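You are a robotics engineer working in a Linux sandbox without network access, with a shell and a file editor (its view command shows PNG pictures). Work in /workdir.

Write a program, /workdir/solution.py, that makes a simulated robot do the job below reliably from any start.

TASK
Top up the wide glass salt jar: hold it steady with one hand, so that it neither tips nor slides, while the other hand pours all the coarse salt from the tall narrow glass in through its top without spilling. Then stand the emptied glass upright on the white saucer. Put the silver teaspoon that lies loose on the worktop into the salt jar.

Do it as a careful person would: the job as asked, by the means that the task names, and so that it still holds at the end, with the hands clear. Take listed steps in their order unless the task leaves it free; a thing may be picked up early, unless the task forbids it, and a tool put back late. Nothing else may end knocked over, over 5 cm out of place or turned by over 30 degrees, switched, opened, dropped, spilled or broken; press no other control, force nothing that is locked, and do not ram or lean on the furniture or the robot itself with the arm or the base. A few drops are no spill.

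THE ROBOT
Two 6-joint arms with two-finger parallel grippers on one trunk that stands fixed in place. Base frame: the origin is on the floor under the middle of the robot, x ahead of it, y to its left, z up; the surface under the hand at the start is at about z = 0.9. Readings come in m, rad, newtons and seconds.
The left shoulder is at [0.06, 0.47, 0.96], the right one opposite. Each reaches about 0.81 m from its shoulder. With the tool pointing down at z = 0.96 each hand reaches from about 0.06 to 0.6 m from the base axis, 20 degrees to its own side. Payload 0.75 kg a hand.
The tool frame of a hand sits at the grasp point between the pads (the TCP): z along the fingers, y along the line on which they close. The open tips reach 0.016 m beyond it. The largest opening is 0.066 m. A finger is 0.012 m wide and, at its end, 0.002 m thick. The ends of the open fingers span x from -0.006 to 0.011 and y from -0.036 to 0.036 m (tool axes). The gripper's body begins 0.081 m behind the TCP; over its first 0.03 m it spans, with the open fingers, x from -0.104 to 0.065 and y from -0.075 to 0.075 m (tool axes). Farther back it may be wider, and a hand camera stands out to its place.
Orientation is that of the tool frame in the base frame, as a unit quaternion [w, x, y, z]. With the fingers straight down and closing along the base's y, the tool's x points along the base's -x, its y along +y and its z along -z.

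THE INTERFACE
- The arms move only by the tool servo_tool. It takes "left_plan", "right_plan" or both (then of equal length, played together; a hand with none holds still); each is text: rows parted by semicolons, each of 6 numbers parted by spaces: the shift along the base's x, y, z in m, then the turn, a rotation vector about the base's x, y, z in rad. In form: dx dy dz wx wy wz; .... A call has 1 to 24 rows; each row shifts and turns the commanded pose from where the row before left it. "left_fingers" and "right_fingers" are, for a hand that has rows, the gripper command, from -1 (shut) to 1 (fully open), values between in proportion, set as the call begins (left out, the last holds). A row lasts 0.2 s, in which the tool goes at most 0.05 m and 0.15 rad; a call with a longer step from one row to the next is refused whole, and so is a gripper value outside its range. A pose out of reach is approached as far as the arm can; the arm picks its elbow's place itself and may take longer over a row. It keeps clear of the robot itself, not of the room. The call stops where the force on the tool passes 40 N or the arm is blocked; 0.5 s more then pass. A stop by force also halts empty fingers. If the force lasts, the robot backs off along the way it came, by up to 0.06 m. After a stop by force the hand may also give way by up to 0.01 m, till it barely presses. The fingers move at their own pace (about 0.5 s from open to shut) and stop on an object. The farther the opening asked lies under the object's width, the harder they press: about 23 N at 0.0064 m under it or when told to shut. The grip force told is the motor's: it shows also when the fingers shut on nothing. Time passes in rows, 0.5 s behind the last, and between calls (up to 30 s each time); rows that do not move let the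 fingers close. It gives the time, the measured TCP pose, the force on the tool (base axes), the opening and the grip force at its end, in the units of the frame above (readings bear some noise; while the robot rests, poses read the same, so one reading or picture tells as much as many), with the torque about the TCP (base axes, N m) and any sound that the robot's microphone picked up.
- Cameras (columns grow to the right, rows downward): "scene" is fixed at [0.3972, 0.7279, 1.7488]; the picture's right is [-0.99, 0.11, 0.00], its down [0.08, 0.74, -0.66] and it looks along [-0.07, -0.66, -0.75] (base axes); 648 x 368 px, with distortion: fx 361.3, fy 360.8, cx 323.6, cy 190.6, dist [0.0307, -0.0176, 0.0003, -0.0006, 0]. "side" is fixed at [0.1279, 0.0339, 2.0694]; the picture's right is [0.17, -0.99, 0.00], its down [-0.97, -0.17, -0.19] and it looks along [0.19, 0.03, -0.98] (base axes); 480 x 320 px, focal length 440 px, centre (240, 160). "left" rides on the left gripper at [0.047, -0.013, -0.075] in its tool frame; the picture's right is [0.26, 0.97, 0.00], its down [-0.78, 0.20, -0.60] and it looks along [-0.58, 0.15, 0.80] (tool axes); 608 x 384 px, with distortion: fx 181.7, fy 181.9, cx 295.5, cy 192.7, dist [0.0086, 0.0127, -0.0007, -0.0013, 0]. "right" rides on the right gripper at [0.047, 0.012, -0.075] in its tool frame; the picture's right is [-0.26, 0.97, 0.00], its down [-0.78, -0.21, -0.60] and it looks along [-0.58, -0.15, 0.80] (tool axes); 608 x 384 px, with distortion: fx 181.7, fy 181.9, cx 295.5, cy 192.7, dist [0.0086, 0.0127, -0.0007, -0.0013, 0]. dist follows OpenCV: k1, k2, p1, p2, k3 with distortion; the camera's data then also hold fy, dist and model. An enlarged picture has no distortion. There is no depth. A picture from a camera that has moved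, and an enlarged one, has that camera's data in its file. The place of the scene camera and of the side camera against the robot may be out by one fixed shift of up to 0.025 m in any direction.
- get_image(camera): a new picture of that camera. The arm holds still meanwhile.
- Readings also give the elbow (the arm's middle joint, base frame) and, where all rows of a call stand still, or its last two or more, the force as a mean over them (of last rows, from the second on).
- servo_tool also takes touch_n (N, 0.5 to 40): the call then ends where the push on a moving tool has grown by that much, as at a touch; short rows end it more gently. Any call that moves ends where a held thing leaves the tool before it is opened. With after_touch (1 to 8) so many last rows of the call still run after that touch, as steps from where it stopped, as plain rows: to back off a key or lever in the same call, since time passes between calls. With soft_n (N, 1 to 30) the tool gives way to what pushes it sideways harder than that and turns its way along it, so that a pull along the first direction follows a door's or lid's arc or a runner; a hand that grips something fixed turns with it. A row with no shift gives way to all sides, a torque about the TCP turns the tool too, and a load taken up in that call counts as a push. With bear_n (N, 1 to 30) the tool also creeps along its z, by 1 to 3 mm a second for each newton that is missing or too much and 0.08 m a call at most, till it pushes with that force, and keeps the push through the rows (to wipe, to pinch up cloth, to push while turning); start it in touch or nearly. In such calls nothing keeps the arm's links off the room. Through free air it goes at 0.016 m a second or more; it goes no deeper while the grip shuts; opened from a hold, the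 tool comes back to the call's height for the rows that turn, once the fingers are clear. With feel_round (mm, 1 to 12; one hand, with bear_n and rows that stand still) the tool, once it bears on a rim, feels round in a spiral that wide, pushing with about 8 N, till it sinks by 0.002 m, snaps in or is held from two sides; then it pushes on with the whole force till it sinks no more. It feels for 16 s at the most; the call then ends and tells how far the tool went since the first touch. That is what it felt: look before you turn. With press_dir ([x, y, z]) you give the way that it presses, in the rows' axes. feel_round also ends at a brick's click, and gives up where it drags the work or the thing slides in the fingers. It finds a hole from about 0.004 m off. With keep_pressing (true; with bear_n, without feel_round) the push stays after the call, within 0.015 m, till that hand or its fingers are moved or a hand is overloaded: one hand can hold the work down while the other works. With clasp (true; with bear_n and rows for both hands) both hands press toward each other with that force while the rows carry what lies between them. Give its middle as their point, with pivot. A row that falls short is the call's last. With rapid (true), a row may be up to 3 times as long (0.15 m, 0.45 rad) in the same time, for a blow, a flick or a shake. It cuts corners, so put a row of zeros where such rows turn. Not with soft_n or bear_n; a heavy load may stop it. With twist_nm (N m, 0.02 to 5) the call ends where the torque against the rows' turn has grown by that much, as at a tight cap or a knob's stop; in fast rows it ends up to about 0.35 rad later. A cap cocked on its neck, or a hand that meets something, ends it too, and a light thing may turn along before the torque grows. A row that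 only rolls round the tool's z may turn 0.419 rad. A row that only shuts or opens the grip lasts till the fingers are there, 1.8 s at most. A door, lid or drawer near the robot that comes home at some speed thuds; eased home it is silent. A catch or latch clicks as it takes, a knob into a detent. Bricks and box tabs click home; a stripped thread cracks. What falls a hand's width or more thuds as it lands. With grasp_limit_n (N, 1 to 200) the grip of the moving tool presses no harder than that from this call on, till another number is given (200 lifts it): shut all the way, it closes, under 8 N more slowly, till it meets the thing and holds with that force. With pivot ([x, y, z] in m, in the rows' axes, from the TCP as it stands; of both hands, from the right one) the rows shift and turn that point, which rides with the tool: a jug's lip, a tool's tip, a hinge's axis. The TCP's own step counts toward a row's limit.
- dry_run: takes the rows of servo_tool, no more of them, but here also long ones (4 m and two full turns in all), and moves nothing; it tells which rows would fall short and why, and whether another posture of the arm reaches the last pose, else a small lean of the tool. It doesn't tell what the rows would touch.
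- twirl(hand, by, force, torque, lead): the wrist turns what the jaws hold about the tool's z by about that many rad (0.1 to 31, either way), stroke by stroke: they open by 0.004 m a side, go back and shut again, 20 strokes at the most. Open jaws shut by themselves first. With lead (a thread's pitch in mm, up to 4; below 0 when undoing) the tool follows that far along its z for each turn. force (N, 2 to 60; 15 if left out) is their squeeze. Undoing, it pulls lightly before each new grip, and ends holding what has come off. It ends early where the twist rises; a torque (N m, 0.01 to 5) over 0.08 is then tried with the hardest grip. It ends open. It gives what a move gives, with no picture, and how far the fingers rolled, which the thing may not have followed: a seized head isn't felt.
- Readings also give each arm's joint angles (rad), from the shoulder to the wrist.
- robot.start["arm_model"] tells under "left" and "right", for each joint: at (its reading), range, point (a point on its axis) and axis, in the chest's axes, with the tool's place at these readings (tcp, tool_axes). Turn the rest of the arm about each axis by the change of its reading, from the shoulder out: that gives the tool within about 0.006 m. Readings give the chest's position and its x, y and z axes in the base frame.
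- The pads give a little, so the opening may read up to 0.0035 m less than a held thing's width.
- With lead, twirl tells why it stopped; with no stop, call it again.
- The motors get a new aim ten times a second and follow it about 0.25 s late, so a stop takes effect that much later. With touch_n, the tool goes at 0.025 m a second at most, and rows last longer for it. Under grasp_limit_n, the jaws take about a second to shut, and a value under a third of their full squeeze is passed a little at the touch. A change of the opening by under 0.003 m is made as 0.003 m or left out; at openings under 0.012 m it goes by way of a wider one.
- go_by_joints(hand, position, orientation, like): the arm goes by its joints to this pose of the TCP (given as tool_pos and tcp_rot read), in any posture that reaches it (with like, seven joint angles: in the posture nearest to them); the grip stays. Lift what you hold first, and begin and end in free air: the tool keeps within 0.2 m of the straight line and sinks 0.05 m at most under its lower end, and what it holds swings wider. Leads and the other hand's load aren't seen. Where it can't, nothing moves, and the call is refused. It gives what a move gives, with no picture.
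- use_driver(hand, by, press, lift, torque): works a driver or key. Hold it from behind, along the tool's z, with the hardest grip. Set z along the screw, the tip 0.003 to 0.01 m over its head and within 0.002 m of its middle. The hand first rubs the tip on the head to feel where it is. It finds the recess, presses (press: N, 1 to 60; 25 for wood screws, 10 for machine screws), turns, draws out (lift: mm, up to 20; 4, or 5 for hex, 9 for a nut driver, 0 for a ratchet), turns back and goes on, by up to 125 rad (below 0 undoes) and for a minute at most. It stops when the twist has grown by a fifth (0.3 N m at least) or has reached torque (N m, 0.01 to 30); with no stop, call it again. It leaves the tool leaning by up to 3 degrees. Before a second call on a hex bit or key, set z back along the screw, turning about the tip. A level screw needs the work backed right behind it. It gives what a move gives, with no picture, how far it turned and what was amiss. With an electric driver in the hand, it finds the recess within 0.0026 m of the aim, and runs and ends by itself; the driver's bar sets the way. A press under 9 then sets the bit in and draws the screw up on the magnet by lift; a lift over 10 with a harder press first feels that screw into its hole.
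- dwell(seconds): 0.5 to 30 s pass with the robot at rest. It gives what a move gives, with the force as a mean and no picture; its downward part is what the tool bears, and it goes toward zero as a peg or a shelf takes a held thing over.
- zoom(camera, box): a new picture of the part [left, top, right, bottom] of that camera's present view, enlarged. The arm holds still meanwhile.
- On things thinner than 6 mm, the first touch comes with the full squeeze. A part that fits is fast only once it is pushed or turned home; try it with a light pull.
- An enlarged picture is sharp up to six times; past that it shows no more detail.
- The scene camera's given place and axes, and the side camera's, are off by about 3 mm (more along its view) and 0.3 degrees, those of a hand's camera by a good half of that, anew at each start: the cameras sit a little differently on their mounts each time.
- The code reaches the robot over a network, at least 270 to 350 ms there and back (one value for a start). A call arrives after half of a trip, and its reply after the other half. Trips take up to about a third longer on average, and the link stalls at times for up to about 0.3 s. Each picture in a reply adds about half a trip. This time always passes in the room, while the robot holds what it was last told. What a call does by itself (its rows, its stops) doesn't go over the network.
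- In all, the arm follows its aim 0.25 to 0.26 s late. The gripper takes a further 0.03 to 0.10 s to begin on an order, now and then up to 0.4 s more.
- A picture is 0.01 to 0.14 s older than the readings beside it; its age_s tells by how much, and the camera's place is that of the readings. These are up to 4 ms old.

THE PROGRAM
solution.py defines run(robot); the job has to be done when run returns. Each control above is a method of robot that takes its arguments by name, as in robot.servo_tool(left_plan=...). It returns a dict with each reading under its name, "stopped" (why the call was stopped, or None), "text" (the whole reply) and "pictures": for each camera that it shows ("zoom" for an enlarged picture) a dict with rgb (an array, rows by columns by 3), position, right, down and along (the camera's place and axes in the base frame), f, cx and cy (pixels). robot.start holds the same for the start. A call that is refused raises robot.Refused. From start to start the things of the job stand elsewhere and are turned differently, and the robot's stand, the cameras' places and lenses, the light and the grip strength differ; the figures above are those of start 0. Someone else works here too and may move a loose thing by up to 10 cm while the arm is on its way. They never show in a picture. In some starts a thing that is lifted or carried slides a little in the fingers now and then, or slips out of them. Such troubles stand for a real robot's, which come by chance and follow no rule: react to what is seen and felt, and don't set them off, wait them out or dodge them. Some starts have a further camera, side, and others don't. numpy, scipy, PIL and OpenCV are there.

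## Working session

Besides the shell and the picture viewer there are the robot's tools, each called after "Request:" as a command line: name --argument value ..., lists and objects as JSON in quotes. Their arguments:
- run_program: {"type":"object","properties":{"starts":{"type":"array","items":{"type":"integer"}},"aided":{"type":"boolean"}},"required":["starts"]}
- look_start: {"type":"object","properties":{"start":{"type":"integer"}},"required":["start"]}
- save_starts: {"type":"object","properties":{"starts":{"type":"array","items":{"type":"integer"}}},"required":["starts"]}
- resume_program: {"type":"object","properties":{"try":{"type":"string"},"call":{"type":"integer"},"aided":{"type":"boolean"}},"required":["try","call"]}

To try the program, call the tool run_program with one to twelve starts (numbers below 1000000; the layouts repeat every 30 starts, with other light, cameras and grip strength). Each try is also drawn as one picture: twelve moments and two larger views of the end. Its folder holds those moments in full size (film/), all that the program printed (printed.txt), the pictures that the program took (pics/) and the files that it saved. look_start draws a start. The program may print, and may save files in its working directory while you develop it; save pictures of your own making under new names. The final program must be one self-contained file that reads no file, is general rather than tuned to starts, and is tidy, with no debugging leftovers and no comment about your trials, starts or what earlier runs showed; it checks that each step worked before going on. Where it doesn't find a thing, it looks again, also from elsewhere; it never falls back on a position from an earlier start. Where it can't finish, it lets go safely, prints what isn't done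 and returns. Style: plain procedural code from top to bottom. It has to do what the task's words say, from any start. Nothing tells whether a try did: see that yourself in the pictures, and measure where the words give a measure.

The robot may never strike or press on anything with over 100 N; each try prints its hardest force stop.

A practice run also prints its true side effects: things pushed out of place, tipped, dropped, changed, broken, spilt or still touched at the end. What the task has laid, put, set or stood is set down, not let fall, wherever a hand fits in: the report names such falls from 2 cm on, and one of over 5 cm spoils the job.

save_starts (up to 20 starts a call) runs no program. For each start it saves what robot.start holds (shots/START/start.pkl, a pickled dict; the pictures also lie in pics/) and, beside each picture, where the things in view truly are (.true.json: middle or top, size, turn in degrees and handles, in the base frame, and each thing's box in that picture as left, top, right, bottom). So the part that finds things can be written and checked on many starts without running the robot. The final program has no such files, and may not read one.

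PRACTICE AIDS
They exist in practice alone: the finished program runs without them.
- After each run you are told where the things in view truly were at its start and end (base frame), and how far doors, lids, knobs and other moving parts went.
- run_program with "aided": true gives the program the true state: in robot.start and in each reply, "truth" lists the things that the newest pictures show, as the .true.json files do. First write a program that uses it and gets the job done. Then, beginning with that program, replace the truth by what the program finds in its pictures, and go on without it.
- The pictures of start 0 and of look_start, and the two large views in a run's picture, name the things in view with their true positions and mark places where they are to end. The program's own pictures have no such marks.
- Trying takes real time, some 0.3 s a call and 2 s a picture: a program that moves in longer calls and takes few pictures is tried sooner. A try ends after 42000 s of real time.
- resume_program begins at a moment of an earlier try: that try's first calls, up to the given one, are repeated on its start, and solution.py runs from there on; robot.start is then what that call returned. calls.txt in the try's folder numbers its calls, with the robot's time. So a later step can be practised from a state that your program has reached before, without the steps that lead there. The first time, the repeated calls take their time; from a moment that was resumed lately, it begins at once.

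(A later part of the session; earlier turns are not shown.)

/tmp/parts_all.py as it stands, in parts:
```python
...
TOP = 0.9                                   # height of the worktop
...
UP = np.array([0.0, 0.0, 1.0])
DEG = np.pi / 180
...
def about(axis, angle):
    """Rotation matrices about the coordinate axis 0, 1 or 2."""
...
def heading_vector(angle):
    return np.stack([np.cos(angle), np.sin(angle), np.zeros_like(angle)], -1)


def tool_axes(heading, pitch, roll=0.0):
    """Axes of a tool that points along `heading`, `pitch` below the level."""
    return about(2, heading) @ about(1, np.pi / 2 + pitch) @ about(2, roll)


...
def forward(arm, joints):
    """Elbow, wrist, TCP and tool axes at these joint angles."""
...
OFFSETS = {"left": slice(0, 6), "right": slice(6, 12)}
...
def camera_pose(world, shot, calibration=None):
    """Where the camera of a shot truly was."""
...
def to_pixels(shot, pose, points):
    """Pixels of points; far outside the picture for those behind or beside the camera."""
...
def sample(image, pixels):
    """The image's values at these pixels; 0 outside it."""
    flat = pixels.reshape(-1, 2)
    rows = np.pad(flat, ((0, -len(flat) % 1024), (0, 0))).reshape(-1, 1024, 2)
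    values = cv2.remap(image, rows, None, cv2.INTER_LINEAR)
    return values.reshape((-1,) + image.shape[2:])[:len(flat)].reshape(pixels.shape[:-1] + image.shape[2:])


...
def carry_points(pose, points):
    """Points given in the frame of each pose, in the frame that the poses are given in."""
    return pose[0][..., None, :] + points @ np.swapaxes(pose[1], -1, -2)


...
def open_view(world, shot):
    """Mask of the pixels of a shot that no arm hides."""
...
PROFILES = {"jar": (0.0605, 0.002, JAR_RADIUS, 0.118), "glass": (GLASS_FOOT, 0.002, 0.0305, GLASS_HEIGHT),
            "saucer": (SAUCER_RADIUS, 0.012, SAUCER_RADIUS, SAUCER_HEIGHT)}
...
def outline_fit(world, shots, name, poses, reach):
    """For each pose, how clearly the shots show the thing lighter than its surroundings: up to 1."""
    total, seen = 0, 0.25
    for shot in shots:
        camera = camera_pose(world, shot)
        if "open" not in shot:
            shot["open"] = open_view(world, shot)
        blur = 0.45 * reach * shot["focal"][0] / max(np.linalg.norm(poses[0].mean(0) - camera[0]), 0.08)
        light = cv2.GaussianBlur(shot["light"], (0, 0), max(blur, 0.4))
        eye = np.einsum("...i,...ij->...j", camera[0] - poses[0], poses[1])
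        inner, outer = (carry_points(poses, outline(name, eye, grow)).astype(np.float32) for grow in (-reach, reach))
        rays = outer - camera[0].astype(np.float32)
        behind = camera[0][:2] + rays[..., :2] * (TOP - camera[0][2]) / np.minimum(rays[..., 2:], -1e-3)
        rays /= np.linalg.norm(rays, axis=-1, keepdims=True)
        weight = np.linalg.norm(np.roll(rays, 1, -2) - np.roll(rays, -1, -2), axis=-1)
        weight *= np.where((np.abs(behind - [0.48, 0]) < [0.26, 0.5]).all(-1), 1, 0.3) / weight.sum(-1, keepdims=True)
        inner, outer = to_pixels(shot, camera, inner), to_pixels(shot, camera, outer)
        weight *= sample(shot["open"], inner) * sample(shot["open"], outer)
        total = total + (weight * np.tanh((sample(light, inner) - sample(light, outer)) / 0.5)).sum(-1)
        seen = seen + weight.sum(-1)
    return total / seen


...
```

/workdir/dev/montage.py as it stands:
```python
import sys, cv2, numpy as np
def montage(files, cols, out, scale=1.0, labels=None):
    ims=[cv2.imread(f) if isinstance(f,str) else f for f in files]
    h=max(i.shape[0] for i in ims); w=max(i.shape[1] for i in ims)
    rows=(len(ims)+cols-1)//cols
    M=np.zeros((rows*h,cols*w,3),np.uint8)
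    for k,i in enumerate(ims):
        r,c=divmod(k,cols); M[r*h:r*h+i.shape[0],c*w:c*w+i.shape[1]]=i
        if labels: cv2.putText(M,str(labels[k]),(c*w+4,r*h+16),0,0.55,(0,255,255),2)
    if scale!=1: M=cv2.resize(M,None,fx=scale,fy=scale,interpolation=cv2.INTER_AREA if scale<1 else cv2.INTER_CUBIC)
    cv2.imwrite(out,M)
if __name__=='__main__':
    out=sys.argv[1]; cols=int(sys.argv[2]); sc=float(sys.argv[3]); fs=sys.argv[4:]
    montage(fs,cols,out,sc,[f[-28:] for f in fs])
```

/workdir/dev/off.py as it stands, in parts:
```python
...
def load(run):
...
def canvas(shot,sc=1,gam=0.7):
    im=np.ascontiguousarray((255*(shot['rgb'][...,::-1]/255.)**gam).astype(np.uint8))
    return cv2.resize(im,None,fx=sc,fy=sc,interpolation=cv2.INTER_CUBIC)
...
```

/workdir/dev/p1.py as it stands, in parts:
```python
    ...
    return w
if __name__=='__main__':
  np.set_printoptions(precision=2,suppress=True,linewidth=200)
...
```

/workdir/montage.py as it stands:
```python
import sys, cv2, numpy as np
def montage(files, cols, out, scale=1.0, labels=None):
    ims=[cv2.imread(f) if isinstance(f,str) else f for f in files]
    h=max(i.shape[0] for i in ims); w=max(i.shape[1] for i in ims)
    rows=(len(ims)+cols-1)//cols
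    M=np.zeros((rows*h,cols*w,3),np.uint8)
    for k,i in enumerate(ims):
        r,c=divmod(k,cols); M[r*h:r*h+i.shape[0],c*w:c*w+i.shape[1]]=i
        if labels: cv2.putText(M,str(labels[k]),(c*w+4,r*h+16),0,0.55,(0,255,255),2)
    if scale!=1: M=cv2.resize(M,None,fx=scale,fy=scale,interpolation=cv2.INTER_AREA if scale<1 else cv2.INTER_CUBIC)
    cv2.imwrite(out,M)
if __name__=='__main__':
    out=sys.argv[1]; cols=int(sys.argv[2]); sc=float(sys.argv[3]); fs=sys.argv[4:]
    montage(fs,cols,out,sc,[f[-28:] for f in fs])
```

View /workdir/v/m1.png

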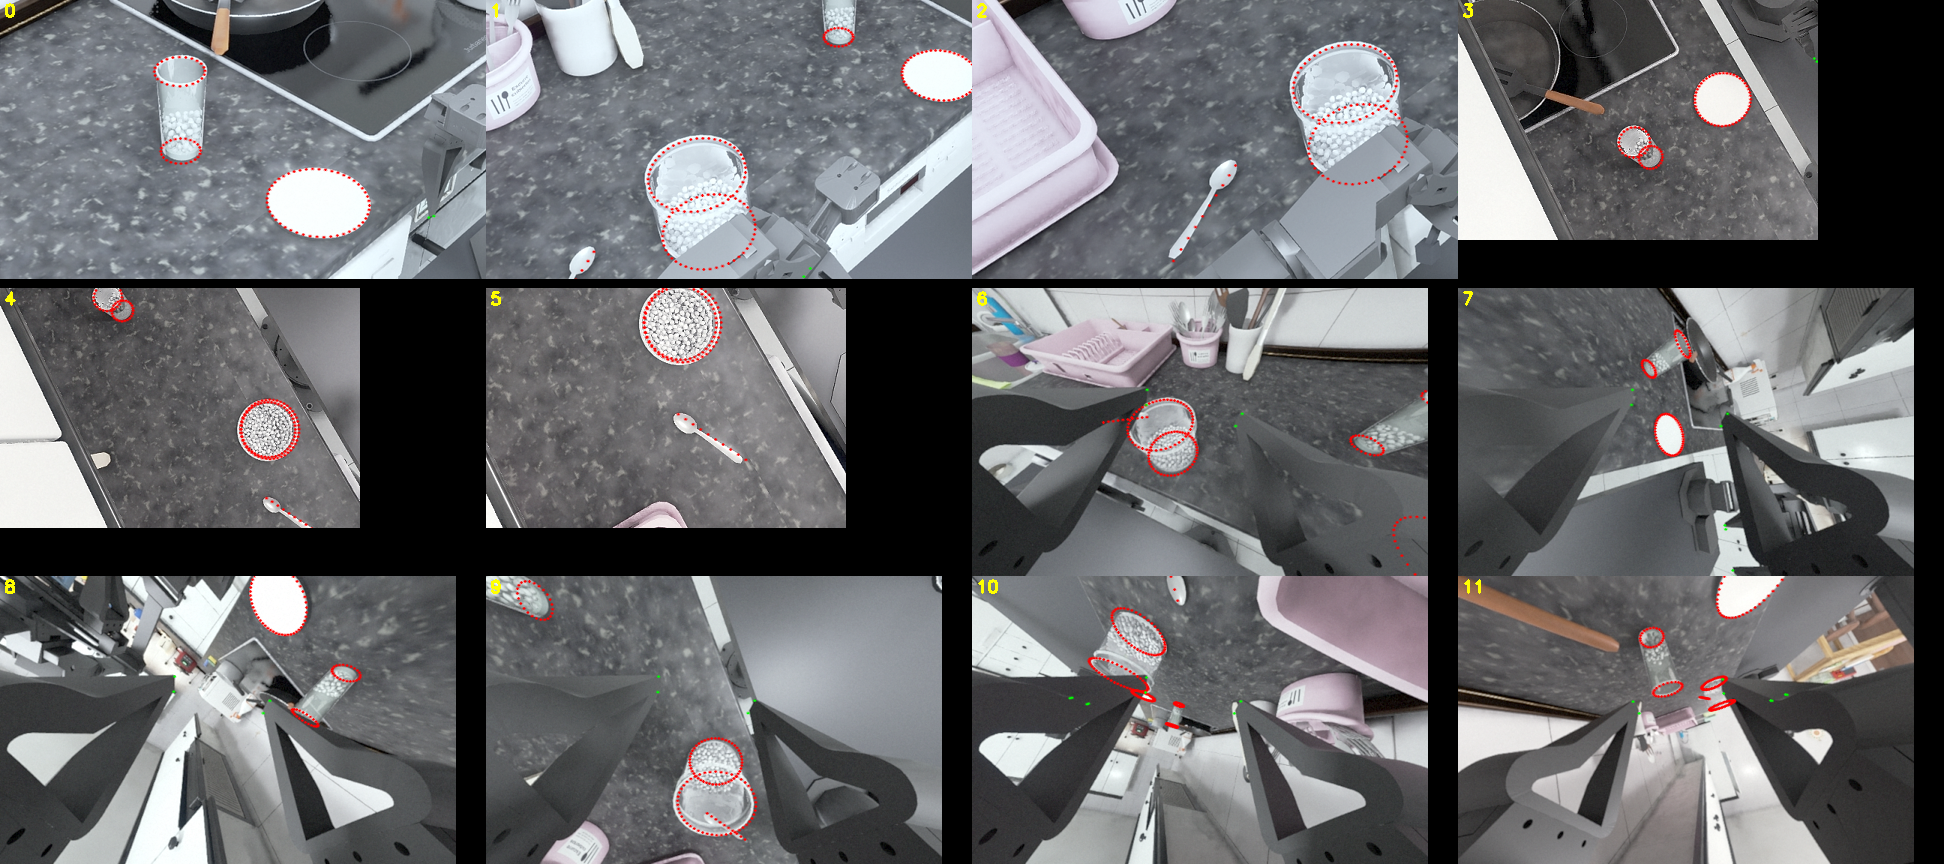

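```bash
cd /workdir/dev && python3 - <<'E'
import pickle
L=pickle.load(open('../runs/006_start1/log.pkl','rb'))
last=None
for i,e in enumerate(L):
    n,k,r=e[:3]
    if n=='servo_tool' and 'right_plan' in k:
        t=[x for x in r.get('truth',[]) if 'beer' in x['name']]
        if t and r['right_opening']<0.065: print(i,r['right_opening'],r['right_finger_force'],k.get('grasp_limit_n'),k.get('right_fingers'),t[0]['centre'],t[0]['tilt'],r['right_tool_pos'])
for run in ('007_start1','007_start3'):
    L=pickle.load(open('../runs/'+run+'/log.pkl','rb'))
    print([ (r['right_opening'],r['right_finger_force']) for n,k,r,_ in L if n=='servo_tool' and r['right_opening']<0.06][::3])
    print([r['text'] for n,k,r,_ in L if n=='servo_tool' and r['right_opening']<0.06][12])
E
```

```text
43 0.0549 32.9 200 -1.0 [0.509, -0.251, 0.963] 0 [0.5015, -0.2484, 0.9594]
68 0.0549 33.2 None None [0.51, -0.251, 0.974] 0 [0.5027, -0.2473, 0.9715]
69 0.0549 32.5 None None [0.509, -0.253, 0.982] 0 [0.5017, -0.2499, 0.9794]
72 0.0539 30.1 None None [0.406, 0.071, 0.999] 1 [0.3976, 0.0686, 0.9946]
73 0.0539 30.1 None None [0.407, 0.088, 1.04] 40 [0.397, 0.0883, 1.0361]
80 0.0539 30.8 None None [0.398, 0.107, 1.076] 69 [0.3875, 0.1075, 1.0715]
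87 0.0539 30.0 None None [0.399, 0.116, 1.075] 85 [0.3886, 0.1168, 1.0705]
94 0.0539 30.5 None None [0.396, 0.125, 1.08] 100 [0.3859, 0.1255, 1.0751]
101 0.0539 30.0 None None [0.389, 0.14, 1.088] 114 [0.379, 0.1407, 1.083]
108 0.0539 30.9 None None [0.379, 0.154, 1.095] 129 [0.3686, 0.1552, 1.0906]
115 0.0539 29.8 None None [0.399, 0.108, 1.053] 65 [0.3889, 0.108, 1.049]
116 0.0539 29.8 None None [0.402, 0.072, 0.99] 2 [0.3934, 0.0692, 0.9856]
117 0.0539 30.4 None None [0.305, -0.286, 1.003] 0 [0.2979, -0.2823, 1.0001]
122 0.0539 29.7 None None [0.308, -0.287, 0.983] 0 [0.3012, -0.2843, 0.9798]
123 0.0539 30.4 None None [0.307, -0.286, 0.981] 0 [0.2999, -0.2838, 0.9773]
125 0.0539 30.2 None None [0.306, -0.287, 0.975] 0 [0.299, -0.285, 0.9713]
126 0.0539 30.0 None None [0.308, -0.285, 0.976] 0 [0.3008, -0.2827, 0.9724]
128 0.0539 29.5 None None [0.307, -0.285, 0.973] 0 [0.2993, -0.2826, 0.9696]
130 0.0539 30.0 None None [0.307, -0.286, 0.97] 0 [0.2995, -0.2834, 0.967]
[(0.0524, 33.1), (0.0524, 32.4), (0.0524, 33.0), (0.0521, 32.2), (0.0521, 32.5), (0.0515, 30.5), (0.0515, 29.9), (0.0512, 29.6), (0.0493, 32.9)]
time: 199.0
left_tool_pos: [0.2866, 0.1802, 1.0251]
left_tcp_rot: [-0.391, -0.544, 0.679, -0.301]
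left_contact_force: [0.4, 3.7, 5.1]
left_ft_torque: [0.04, -0.15, 0.01]
left_opening: 0.0115
left_finger_force: 9.0
left_joint angles: [0.433, -0.106, 0.0, 2.152, 1.147, 1.178, 1.253]
left_elbow: [0.0851, 0.4591, 1.2651]
right_tool_pos: [0.3777, 0.1571, 1.0919]
right_tcp_rot: [-0.4, 0.801, -0.096, 0.436]
right_contact_force: [-4.8, -17.7, -2.2]
right_ft_torque: [0.06, 0.18, -0.11]
right_opening: 0.0521
right_finger_force: 32.5
right_joint angles: [1.265, 0.712, 0.0, 0.846, -1.075, 0.705, -1.108]
right_elbow: [0.1329, -0.2401, 1.148]
right joints allow a turn about the tool's z of: [4.189, -1.92]
chest position: [-0.0002, -0.0001, 0.9599]
chest axes: [[1.0, 0.0, 0.0], [0.0, 1.0, -0.0001], [0.0, 0.0001, 1.0]]
[(0.0529, 33.2), (0.0529, 33.2), (0.0529, 32.6), (0.0529, 33.4), (0.0529, 33.3), (0.0527, 33.1), (0.0527, 32.8), (0.0527, 32.7), (0.0527, 32.8), (0.0527, 32.7), (0.0527, 32.7)]
time: 186.4
left_tool_pos: [0.3367, 0.1414, 1.028]
left_tcp_rot: [-0.402, -0.443, 0.758, -0.26]
left_contact_force: [-4.3, 4.0, -0.6]
left_ft_torque: [-0.08, -0.04, 0.18]
left_opening: 0.0062
left_finger_force: 6.4
left_joint angles: [0.469, 0.188, 0.0, 1.747, 1.03, 1.375, 1.215]
left_elbow: [0.162, 0.4182, 1.2429]
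right_tool_pos: [0.3895, -0.0395, 0.9855]
right_tcp_rot: [0.642, 0.064, 0.762, -0.059]
right_contact_force: [1.0, -0.4, -12.3]
right_ft_torque: [0.11, 0.14, 0.51]
right_opening: 0.0529
right_finger_force: 33.3
right_joint angles: [1.286, 0.627, 0.0, 1.464, -1.475, 1.395, 2.063]
right_elbow: [0.1229, -0.2549, 1.1681]
right joints allow a turn about the tool's z of: [0.873, -5.061]
chest position: [0.0, 0.0001, 0.9598]
chest axes: [[1.0, 0.0, 0.0], [0.0, 1.0, -0.0001], [0.0, 0.0001, 1.0]]
```

```bash
cd /workdir/dev && python3 - <<'E'
from off import *
import pickle
L=pickle.load(open('../runs/006_start1/log.pkl','rb'))
idx=[i for i,e in enumerate(L) if e[0]=='get_image' and e[1]['camera']=='right' and 38<i<135]
print(idx)
L6,w6,s6=load('006_start1')
L7,w7,s7=load('007_start1')
montage([canvas(s6[i],1,0.8) for i in idx[:3]]+[canvas(s6[i],1,0.8) for i in idx[-3:-1]]+[canvas(s7[100],1,0.8)],3,'/workdir/v/m1.png',1,idx[:3]+idx[-3:-1]+[7100])
E
grep -n "GRASP\|grasp" x1.py | head
```

```text
[39, 42, 45, 71, 76, 83, 90, 97, 104, 111, 119]
```

View /workdir/v/m1.png

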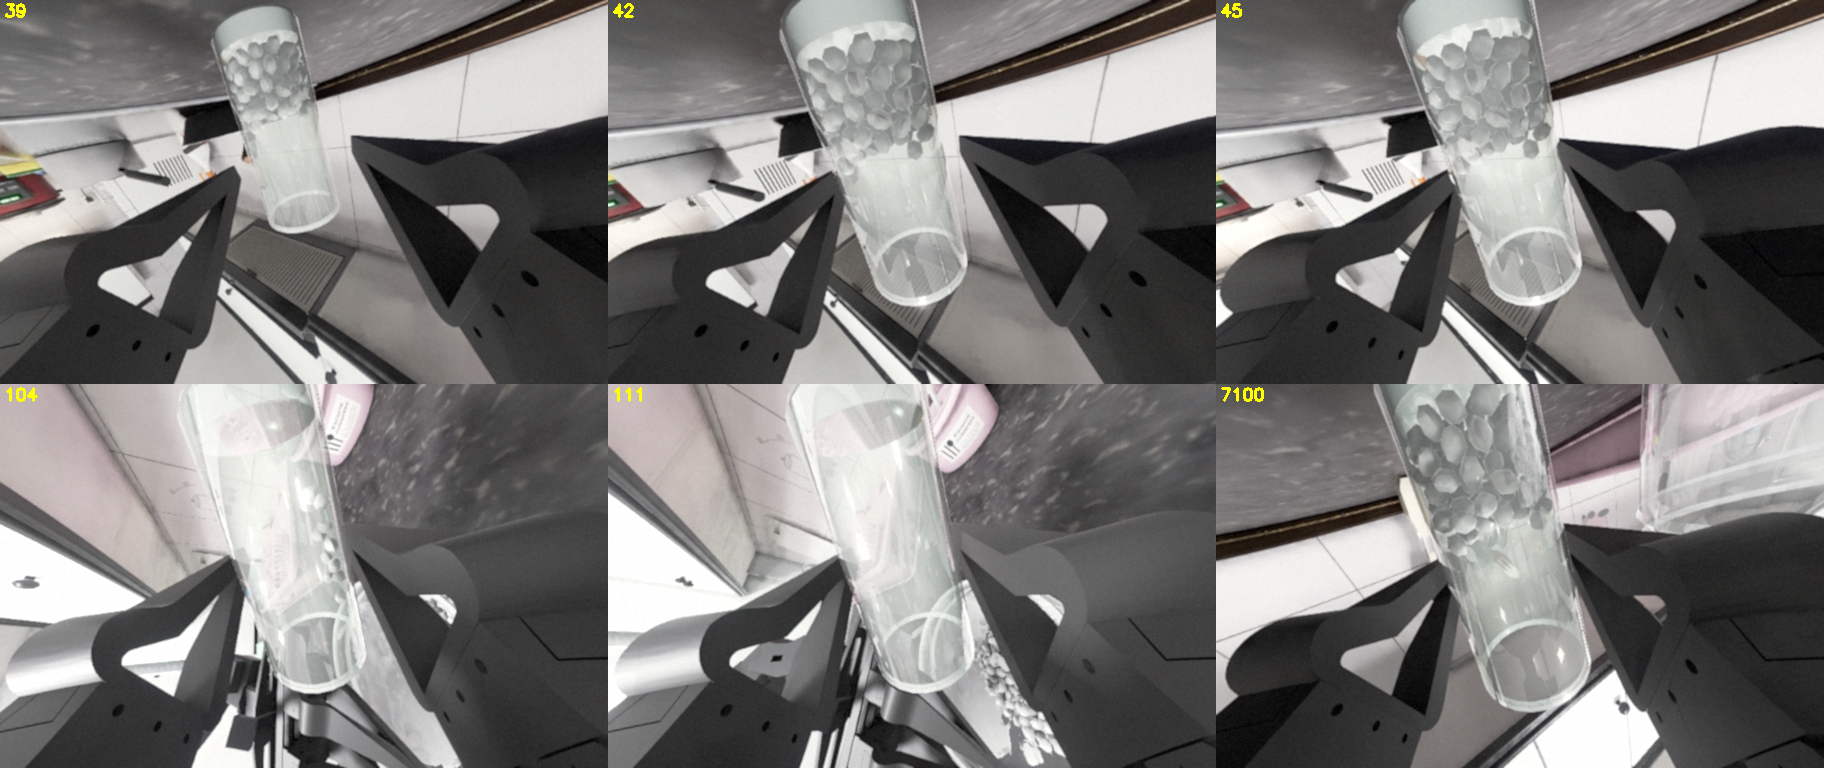

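```bash
cd /workdir/dev && cat > e1.py <<'E'
from off import *
RINGS={"glass":((0.0305,0.125),(0.028,0.125),(0.026,0.001)),"jar":((0.063,0.119),(0.058,0.119))}
def edge_field(world,shot,tau=0.02):
    if "edges" not in shot:
        light=cv2.GaussianBlur(shot["light"],(0,0),0.8)
        down,right=np.gradient(light)
        slope=right+1j*down
        field=(slope**2/(np.abs(slope)**2+tau**2)*open_view(world,shot)).astype(np.complex64)
        shot["edges"]=np.dstack([field.real,field.imag])
    return shot["edges"]
def edges(name,eye,rings):
    foot,low,rim,high=PROFILES[name]
    az=np.arange(24)*15*DEG
    pts=[r*heading_vector(az)+h*UP for r,h in rings]; tan=[heading_vector(az+np.pi/2)]*len(rings)
    pts,tan=np.vstack(pts),np.vstack(tan)
    side=np.arctan2(eye[...,1:2],eye[...,:1])+np.repeat([-1,1],20)*np.arccos(np.minimum(0.5*(foot+rim)/np.hypot(eye[...,:1],eye[...,1:2]),1))
    share=np.tile(np.linspace(0.02,0.98,20),2)[:,None]
    wall=(foot+share*(rim-foot))*heading_vector(side)+share*high*UP
    return np.concatenate([np.broadcast_to(pts,eye.shape[:-1]+pts.shape),wall],-2),np.vstack([tan,np.tile(UP,(40,1))])
def edge_fit(world,shots,name,poses,reach,rings=None,detail=False):
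    shot=shots[0]
    camera=camera_pose(world,shot)
    blur=0.6*reach*shot["focal"][0]/0.1
    field=cv2.GaussianBlur(edge_field(world,shot),(0,0),max(blur,0.5))
    eye=np.einsum("...i,...ij->...j",camera[0]-poses[0],poses[1])
    pts,tan=edges(name,eye,rings or RINGS[name])
    a,b=(to_pixels(shot,camera,carry_points(poses,pts+s*tan).astype(np.float32)) for s in (0,0.001))
    n=(b-a)@np.array([1j,-1],np.complex64)
    n=n**2/(np.abs(n)**2+1e-9)
    v=sample(field,a)
    sc=v[...,0]*n.real+v[...,1]*n.imag
    return (sc,a) if detail else sc.mean(-1)
def held(world,shot,pitch=12*DEG,h=0.067):
    _,_,p,R=forward(world['arm']['right'],shot['joints']['right']+world['calibration'][OFFSETS['right']])
    base=tool_axes(0.0,pitch)
    def poses(s):
        axes=R@base.T
        sw=axes@about(1,s[...,2])@about(0,s[...,4])
        return p+(s[...,[0,3]]@np.eye(3)[:2])@axes.T-sw@UP*(h-s[...,1:2]),sw
    return poses
def fit_held(world,shot,rings=None):
    poses=held(world,shot)
    g=np.stack(np.meshgrid(np.arange(-0.024,0.022,0.002),np.arange(-0.024,0.025,0.002),np.arange(-36,37,3)*DEG,[0],[0]),-1).reshape(-1,5)
    f=edge_fit(world,[shot],'glass',poses(g),0.002,rings)
    out=[]
    for _ in range(4):
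        s=g[f.argmax()]; f[(np.abs(g-s)<[0.005,0.005,0.1,1,1]).all(1)]=-1
        grid=np.stack(np.meshgrid(*[st*np.arange(-1,2) for st in (0.001,0.001,0.02,0.0007,0.012)]),-1).reshape(-1,5)
        for scale in (1,1,1,0.6,0.6,0.3,0.3):
            c=s+scale*grid; v=edge_fit(world,[shot],'glass',poses(c),scale*0.001,rings); s=c[v.argmax()]
        out.append((v.max(),s))
    out.sort(key=lambda o:-o[0])
    return out,poses
if __name__=='__main__':
    ims=[];lab=[]
    for run,idx in (('006_start1',[42,45,76,90,111,119]),('007_start1',[100,109,122]),('007_start3',[118,128,141])):
        L,world,shots=load(run)
        for i in idx:
            t=time.time(); out,poses=fit_held(world,shots[i])
            print(run,i,shots[i]['opening']['right'],'tilt',shots[i]['truth']['glass']['tilt'],*['| %.2f %s'%(v,np.round(s*[1000,1000,1/DEG,1000,1/DEG],1)) for v,s in out[:3]],'%.1fs'%(time.time()-t))
            sc,a=edge_fit(world,[shots[i]],'glass',poses(out[0][1][None]),0.0003,detail=True)
            im=canvas(shots[i],1.5,0.9)
            for u,v in zip(a[0],sc[0]): cv2.circle(im,tuple(np.rint((u+0.5)*1.5-0.5).astype(int)),2,(0,200,0) if v>0.25 else (0,0,255),-1)
            ims.append(im[:,210:690]); lab.append(i)
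    montage(ims,4,'/workdir/v/m1.png',1,lab)
E
python3 e1.py
```

```text
006_start1 42 0.066 tilt 0 | 0.52 [ 8.6 -0.6 -4.1 -2.5  0. ] | 0.47 [ 9.9  4.4 -0.3 -2.1  0. ] | 0.40 [ 0.3 -1.   1.2  0.7  2.1] 0.7s
006_start1 45 0.0549 tilt 0 | 0.51 [ 9.   1.7 -3.3  0.  -0.4] | 0.49 [ 9.   0.2 -4.9  0.7  0. ] | 0.49 [ 9.   6.6  1.  -0.2  1.6] 0.4s
006_start1 76 0.0539 tilt 40 | 0.43 [ 8.   2.  -2.3 -1.9 -0.9] | 0.42 [ 9.   3.  -2.2 -2.3 -0.9] | 0.42 [ 8.   5.7  0.4 -1.1 -0.4] 0.4s
006_start1 90 0.0539 tilt 85 | 0.24 [21.3  6.4 -3.  -0.7 -0.2] | 0.23 [16.3 -1.3  5.3 -0.8  0.1] | 0.22 [13.   9.   3.7 -0.7  0.2] 0.4s
006_start1 111 0.0539 tilt 129 | 0.34 [15.9  8.4 -1.  -2.5 -0.7] | 0.33 [20.7  6.6 -2.3 -1.9 -0.5] | 0.33 [13.1  9.3 -0.8 -1.9 -1.4] 0.4s
006_start1 119 0.0539 tilt 1 | 0.44 [12.3  9.7 -0.7 -0.9  0.2] | 0.44 [4.4 5.3 0.3 0.5 0. ] | 0.44 [ 4.8  1.5 -2.8  0.6 -0.1] 0.4s
007_start1 100 0.0524 tilt 4 | 0.51 [-1.3 -4.3 -7.5 -0.4 -2.3] | 0.45 [ 0.   2.  -3.   0.9 -0.2] | 0.43 [ 2.3  5.6 -2.6 -0.7 -1.6] 0.4s
007_start1 109 0.0521 tilt 120 | 0.35 [ 4.3  3.4 -9.8 -1.2 -0.5] | 0.33 [  4.3   1.3 -12.   -1.6  -0.5] | 0.29 [ 6.4  6.6 -8.8 -0.9 -0.5] 0.4s
007_start1 122 0.0512 tilt 22 | 0.40 [  0.    6.  -18.3  -0.6  -0.4] | 0.38 [ -2.7   9.4 -13.5  -1.    0.5] | 0.36 [ -5.3   3.7 -16.1  -1.    0. ] 0.4s
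007_start3 118 0.0529 tilt 1 | 0.49 [ 3.   2.2 -1.6  0.8 -1.9] | 0.47 [ 3.   7.4  2.3  0.4 -2. ] | 0.47 [ 2.7  7.2  2.7  0.4 -1.8] 0.5s
007_start3 128 0.0527 tilt 132 | 0.28 [13.9 -0.4 -5.4 -1.5 -1.8] | 0.25 [ 22.6  -0.4 -10.9   0.2   0.2] | 0.25 [22.4  6.3 -5.   0.5 -0.5] 0.4s
007_start3 141 0.0527 tilt 3 | 0.50 [ 6.3  6.7  0.1 -2.1 -2.5] | 0.49 [ 4.5  7.1  0.8 -0.9 -2.7] | 0.44 [ 0.9  1.  -1.5 -1.6 -1.7] 0.4s
```

View /workdir/v/m1.png

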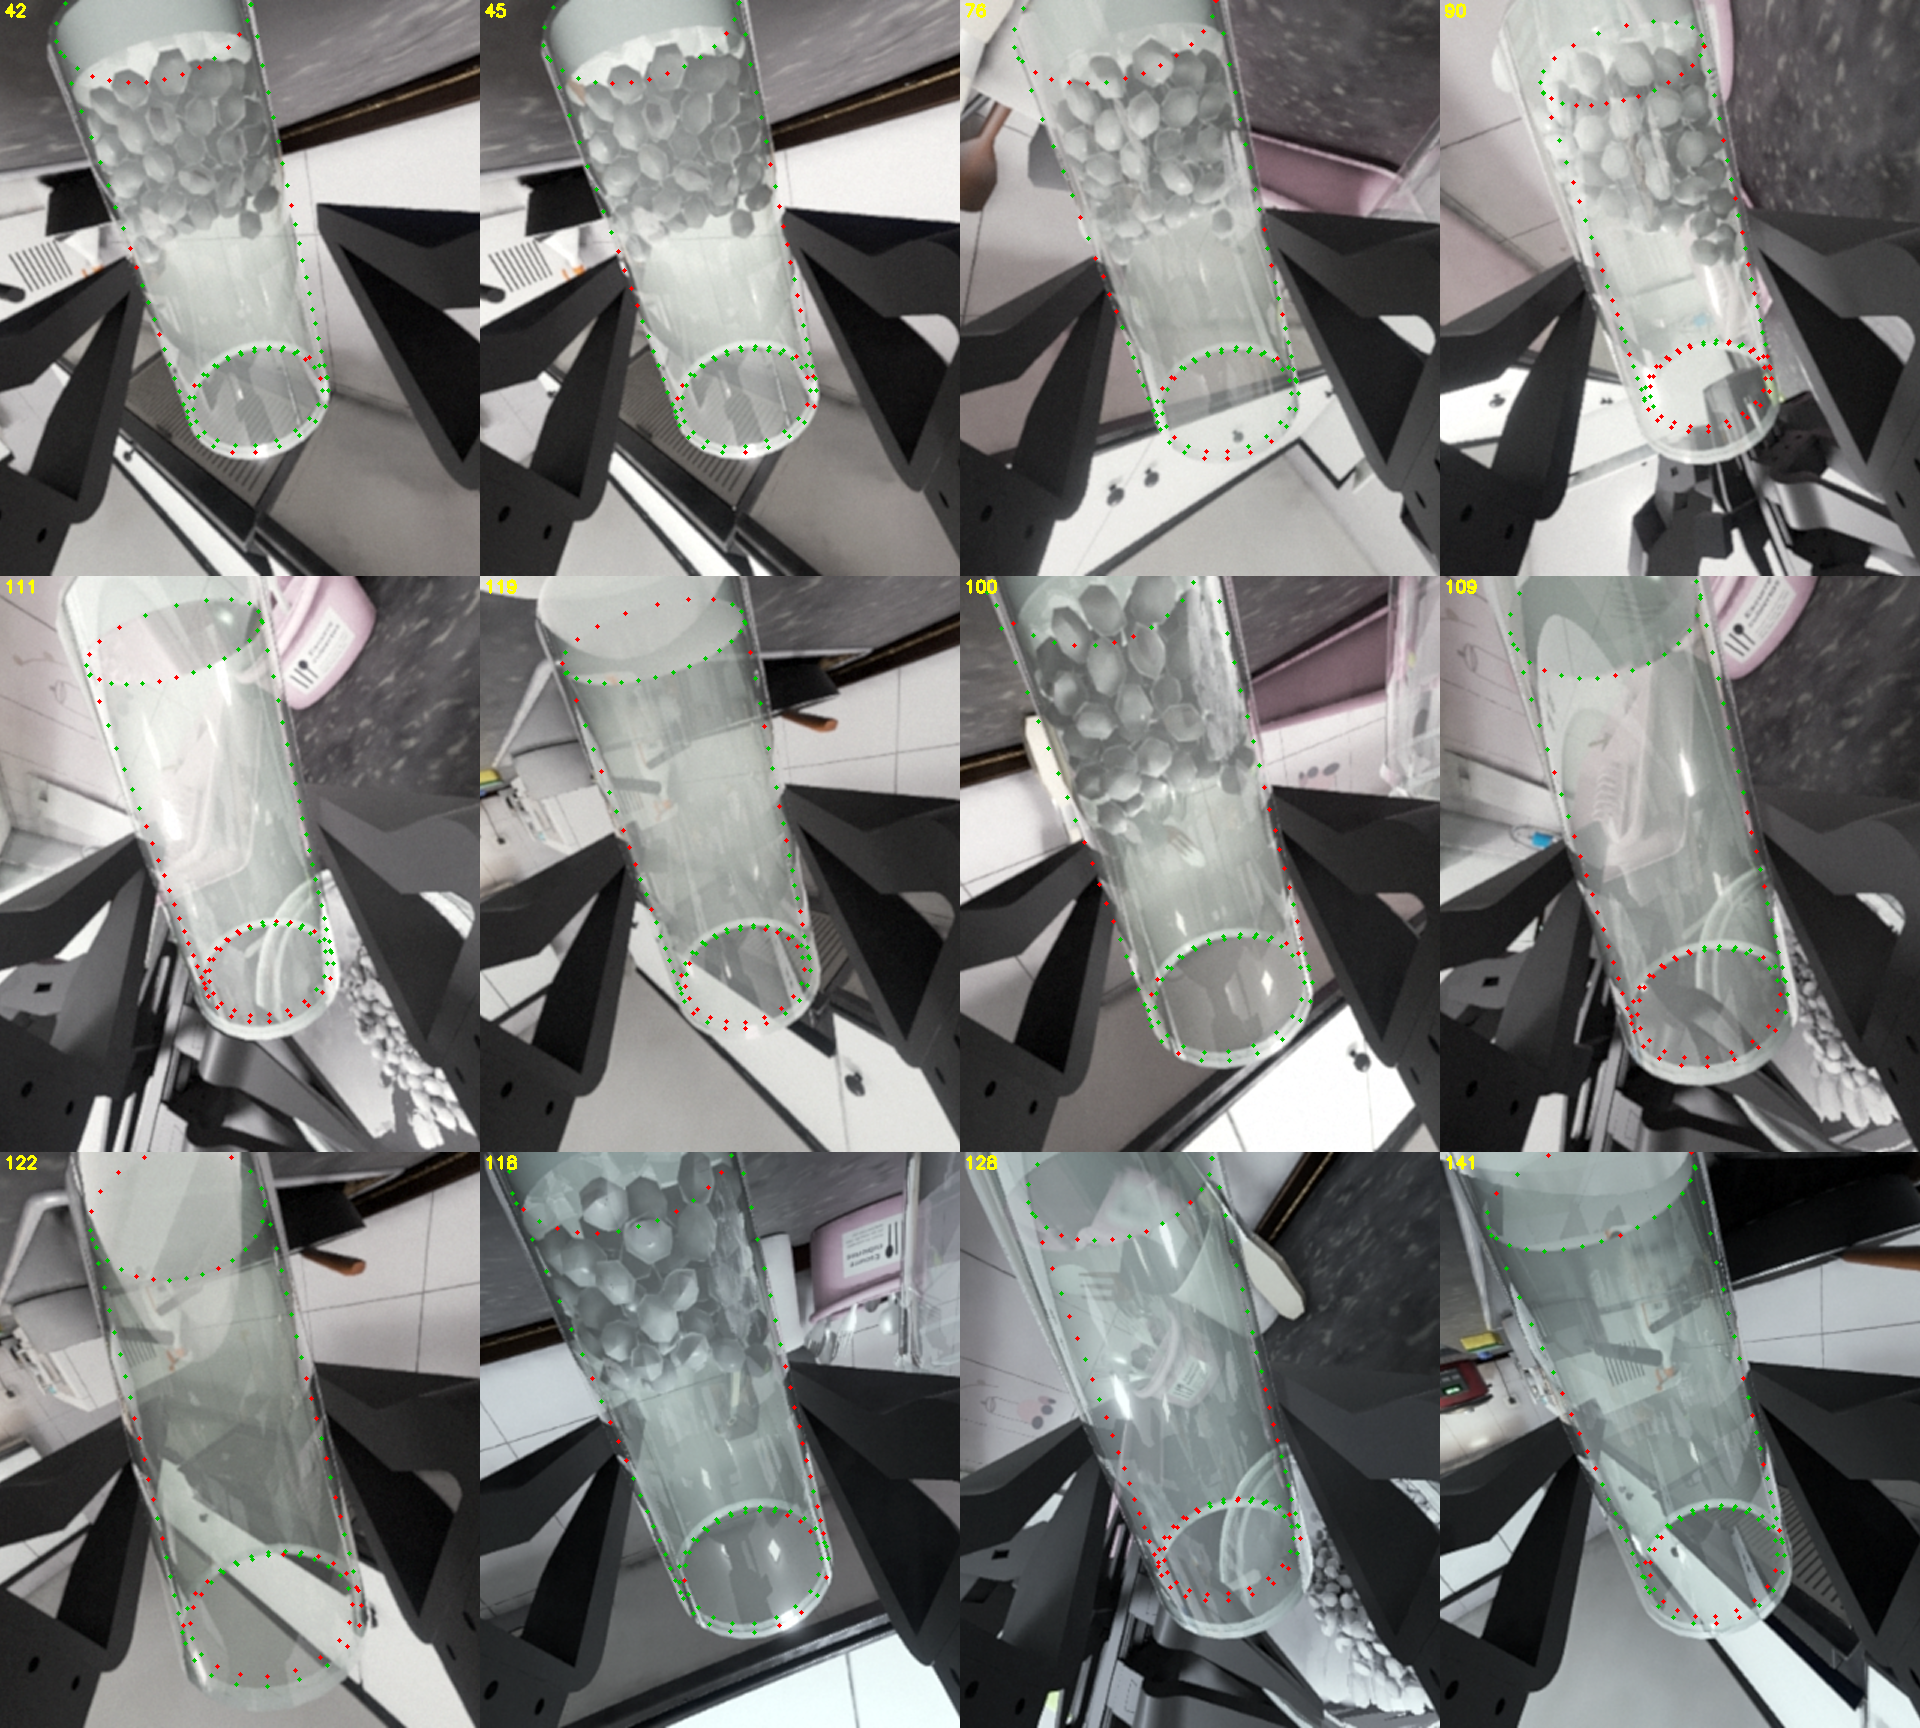

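```bash
cd /workdir/dev && python3 - <<'E'
from off import *
L,world,shots=load('006_start1')
L3,w3,s3=load('007_start3')
ims=[canvas(shots[42],2.6,1.3)[:,400:1050],canvas(s3[118],2.6,1.0)[:,350:1000],canvas(s3[141],2.6,1.0)[:,350:1000]]
montage(ims,3,'/workdir/v/m1.png',1,[42,118,141])
E
```

```text
(no output)
```

View /workdir/v/m1.png

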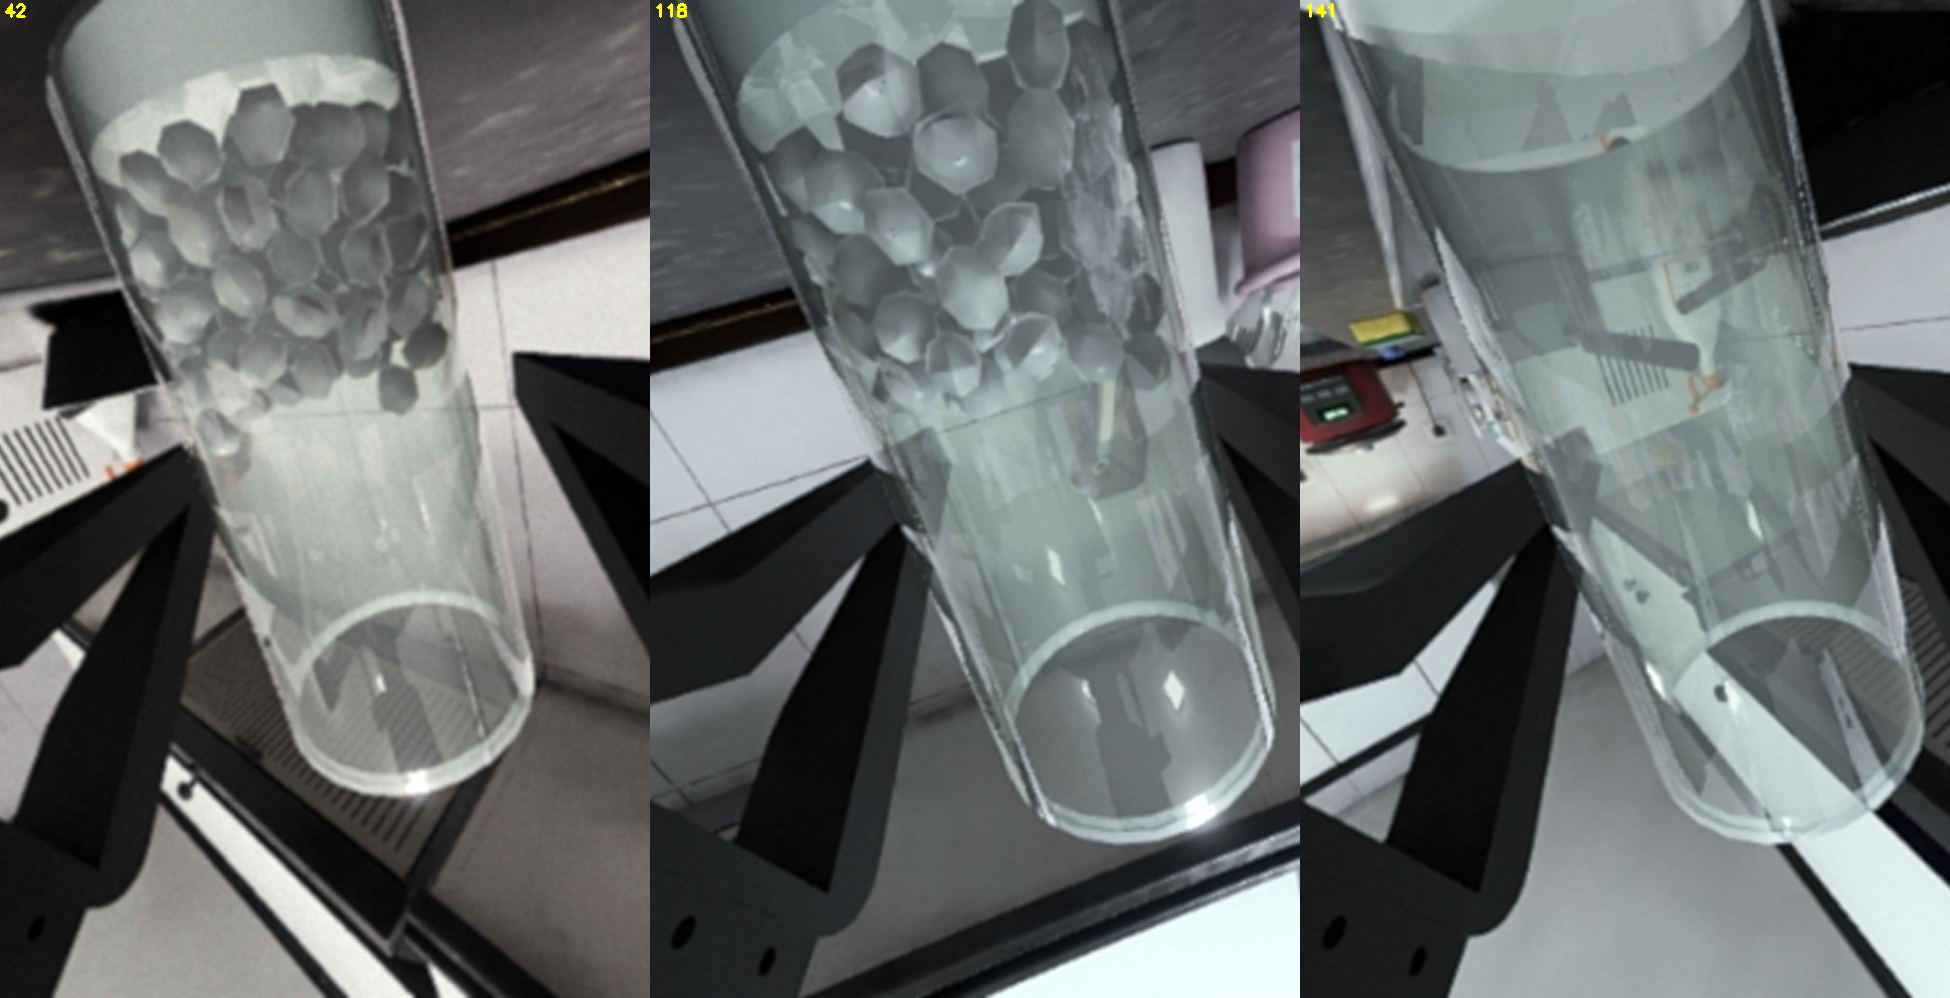

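```bash
cd /workdir/dev && cat > e2.py <<'E'
from e1 import *
D=[]
for run,idx in (('006_start1',[39,42]),('007_start1',[62,69]),('007_start3',[62,68,76,84])):
    L,world,shots=load(run)
    for i in idx: D.append((run,i,world,shots[i]))
az=np.arange(48)*7.5*DEG
def ridge(world,shot,feet,r,h,w=0.0022):
    cam=camera_pose(world,shot)
    P=feet[:,None]+r*heading_vector(az)+h*UP
    a=to_pixels(shot,cam,P); b=to_pixels(shot,cam,P+0.001*heading_vector(az+np.pi/2))
    n=(b-a)[...,::-1]*[1,-1]; n/=np.linalg.norm(n,axis=-1,keepdims=True)
    n=(n*w*182/((P-cam[0])@cam[1][:,2:])).astype(np.float32)
    l=cv2.GaussianBlur(shot['light'],(0,0),0.7)
    m=sample(l,a)
    return np.tanh(np.minimum(m-sample(l,a+n),m-sample(l,a-n))/0.08).mean(-1)
ims=[];un=[]
for run,i,world,shot in D:
    c=np.array(shot['truth']['glass']['centre']); c[2]=TOP
    g=np.stack(np.meshgrid(np.arange(-0.016,0.016,0.0005),np.arange(-0.016,0.016,0.0005),[0]),-1).reshape(-1,3)+c
    res=[]
    for r in (0.028,0.0285,0.029,0.0295,0.03,0.0305):
        for h in (0.12,0.121,0.122,0.123,0.124,0.125,0.126):
            f=ridge(world,shot,g,r,h); res.append((f.max(),r,h,g[f.argmax()]))
    res.sort(key=lambda x:-x[0])
    print(run,i,*['| %.2f r%.1f h%.0f %s'%(f,r*1e3,h*1e3,np.round((p-c)[:2]*1e3,1)) for f,r,h,p in res[:3]])
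    f=ridge(world,shot,g,0.0295,0.1235); foot=g[f.argmax()]
    cam=camera_pose(world,shot); v=(cam[0]-foot)*[1,1,0]; d=np.linalg.norm(v); a0=np.arctan2(v[1],v[0])
    U,H=np.meshgrid(np.arange(-0.04,0.04,0.00025),np.arange(0.135,-0.01,-0.00025))
    P=foot+np.abs(U)[...,None]*heading_vector(a0+np.sign(U)*np.arccos(np.abs(U)/d))+H[...,None]*UP
    im=sample(canvas(shot,1,0.9),to_pixels(shot,cam,P))
    for u in (0.025,0.03,-0.025,-0.03): im[::8,int((u+0.04)/0.00025)]=(0,0,255)
    for h in (0,0.012,0.06,0.125): im[int((0.135-h)/0.00025),::8]=(0,0,255)
    ims.append(im)
montage(ims,4,'/workdir/v/m1.png',1.3,[d[1] for d in D])
E
python3 e2.py
```

```text
006_start1 39 | 0.65 r28.0 h120 [-6.5  0.5] | 0.64 r28.5 h121 [-5.  -0.5] | 0.64 r29.0 h122 [-4. -2.]
006_start1 42 | 0.79 r28.5 h120 [-4.5 -2. ] | 0.77 r29.5 h123 [-2.5 -4.5] | 0.77 r29.0 h122 [-3.5 -3.5]
007_start1 62 | 0.59 r28.0 h121 [-5.  3.] | 0.58 r28.5 h122 [-3.5  1.5] | 0.57 r28.0 h120 [-7.   4.5]
007_start1 69 | 0.74 r28.0 h120 [-5.  2.] | 0.73 r28.5 h121 [-3.5  0.5] | 0.73 r29.0 h122 [-2.5 -0.5]
007_start3 62 | 0.57 r29.0 h120 [-3.  10.5] | 0.57 r29.5 h121 [-0.5 10. ] | 0.57 r28.5 h120 [-3. 10.]
007_start3 68 | 0.69 r29.0 h120 [-1.5 10.5] | 0.68 r29.5 h121 [ 0. 10.] | 0.67 r29.5 h122 [2. 9.]
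007_start3 76 | 0.68 r29.0 h120 [-1.5 10. ] | 0.68 r29.5 h121 [0.5 9.5] | 0.67 r30.0 h122 [3. 9.]
007_start3 84 | 0.69 r29.0 h120 [-1. 10.] | 0.69 r29.5 h121 [ 0.5 10. ] | 0.68 r30.0 h122 [2.  9.5]
```

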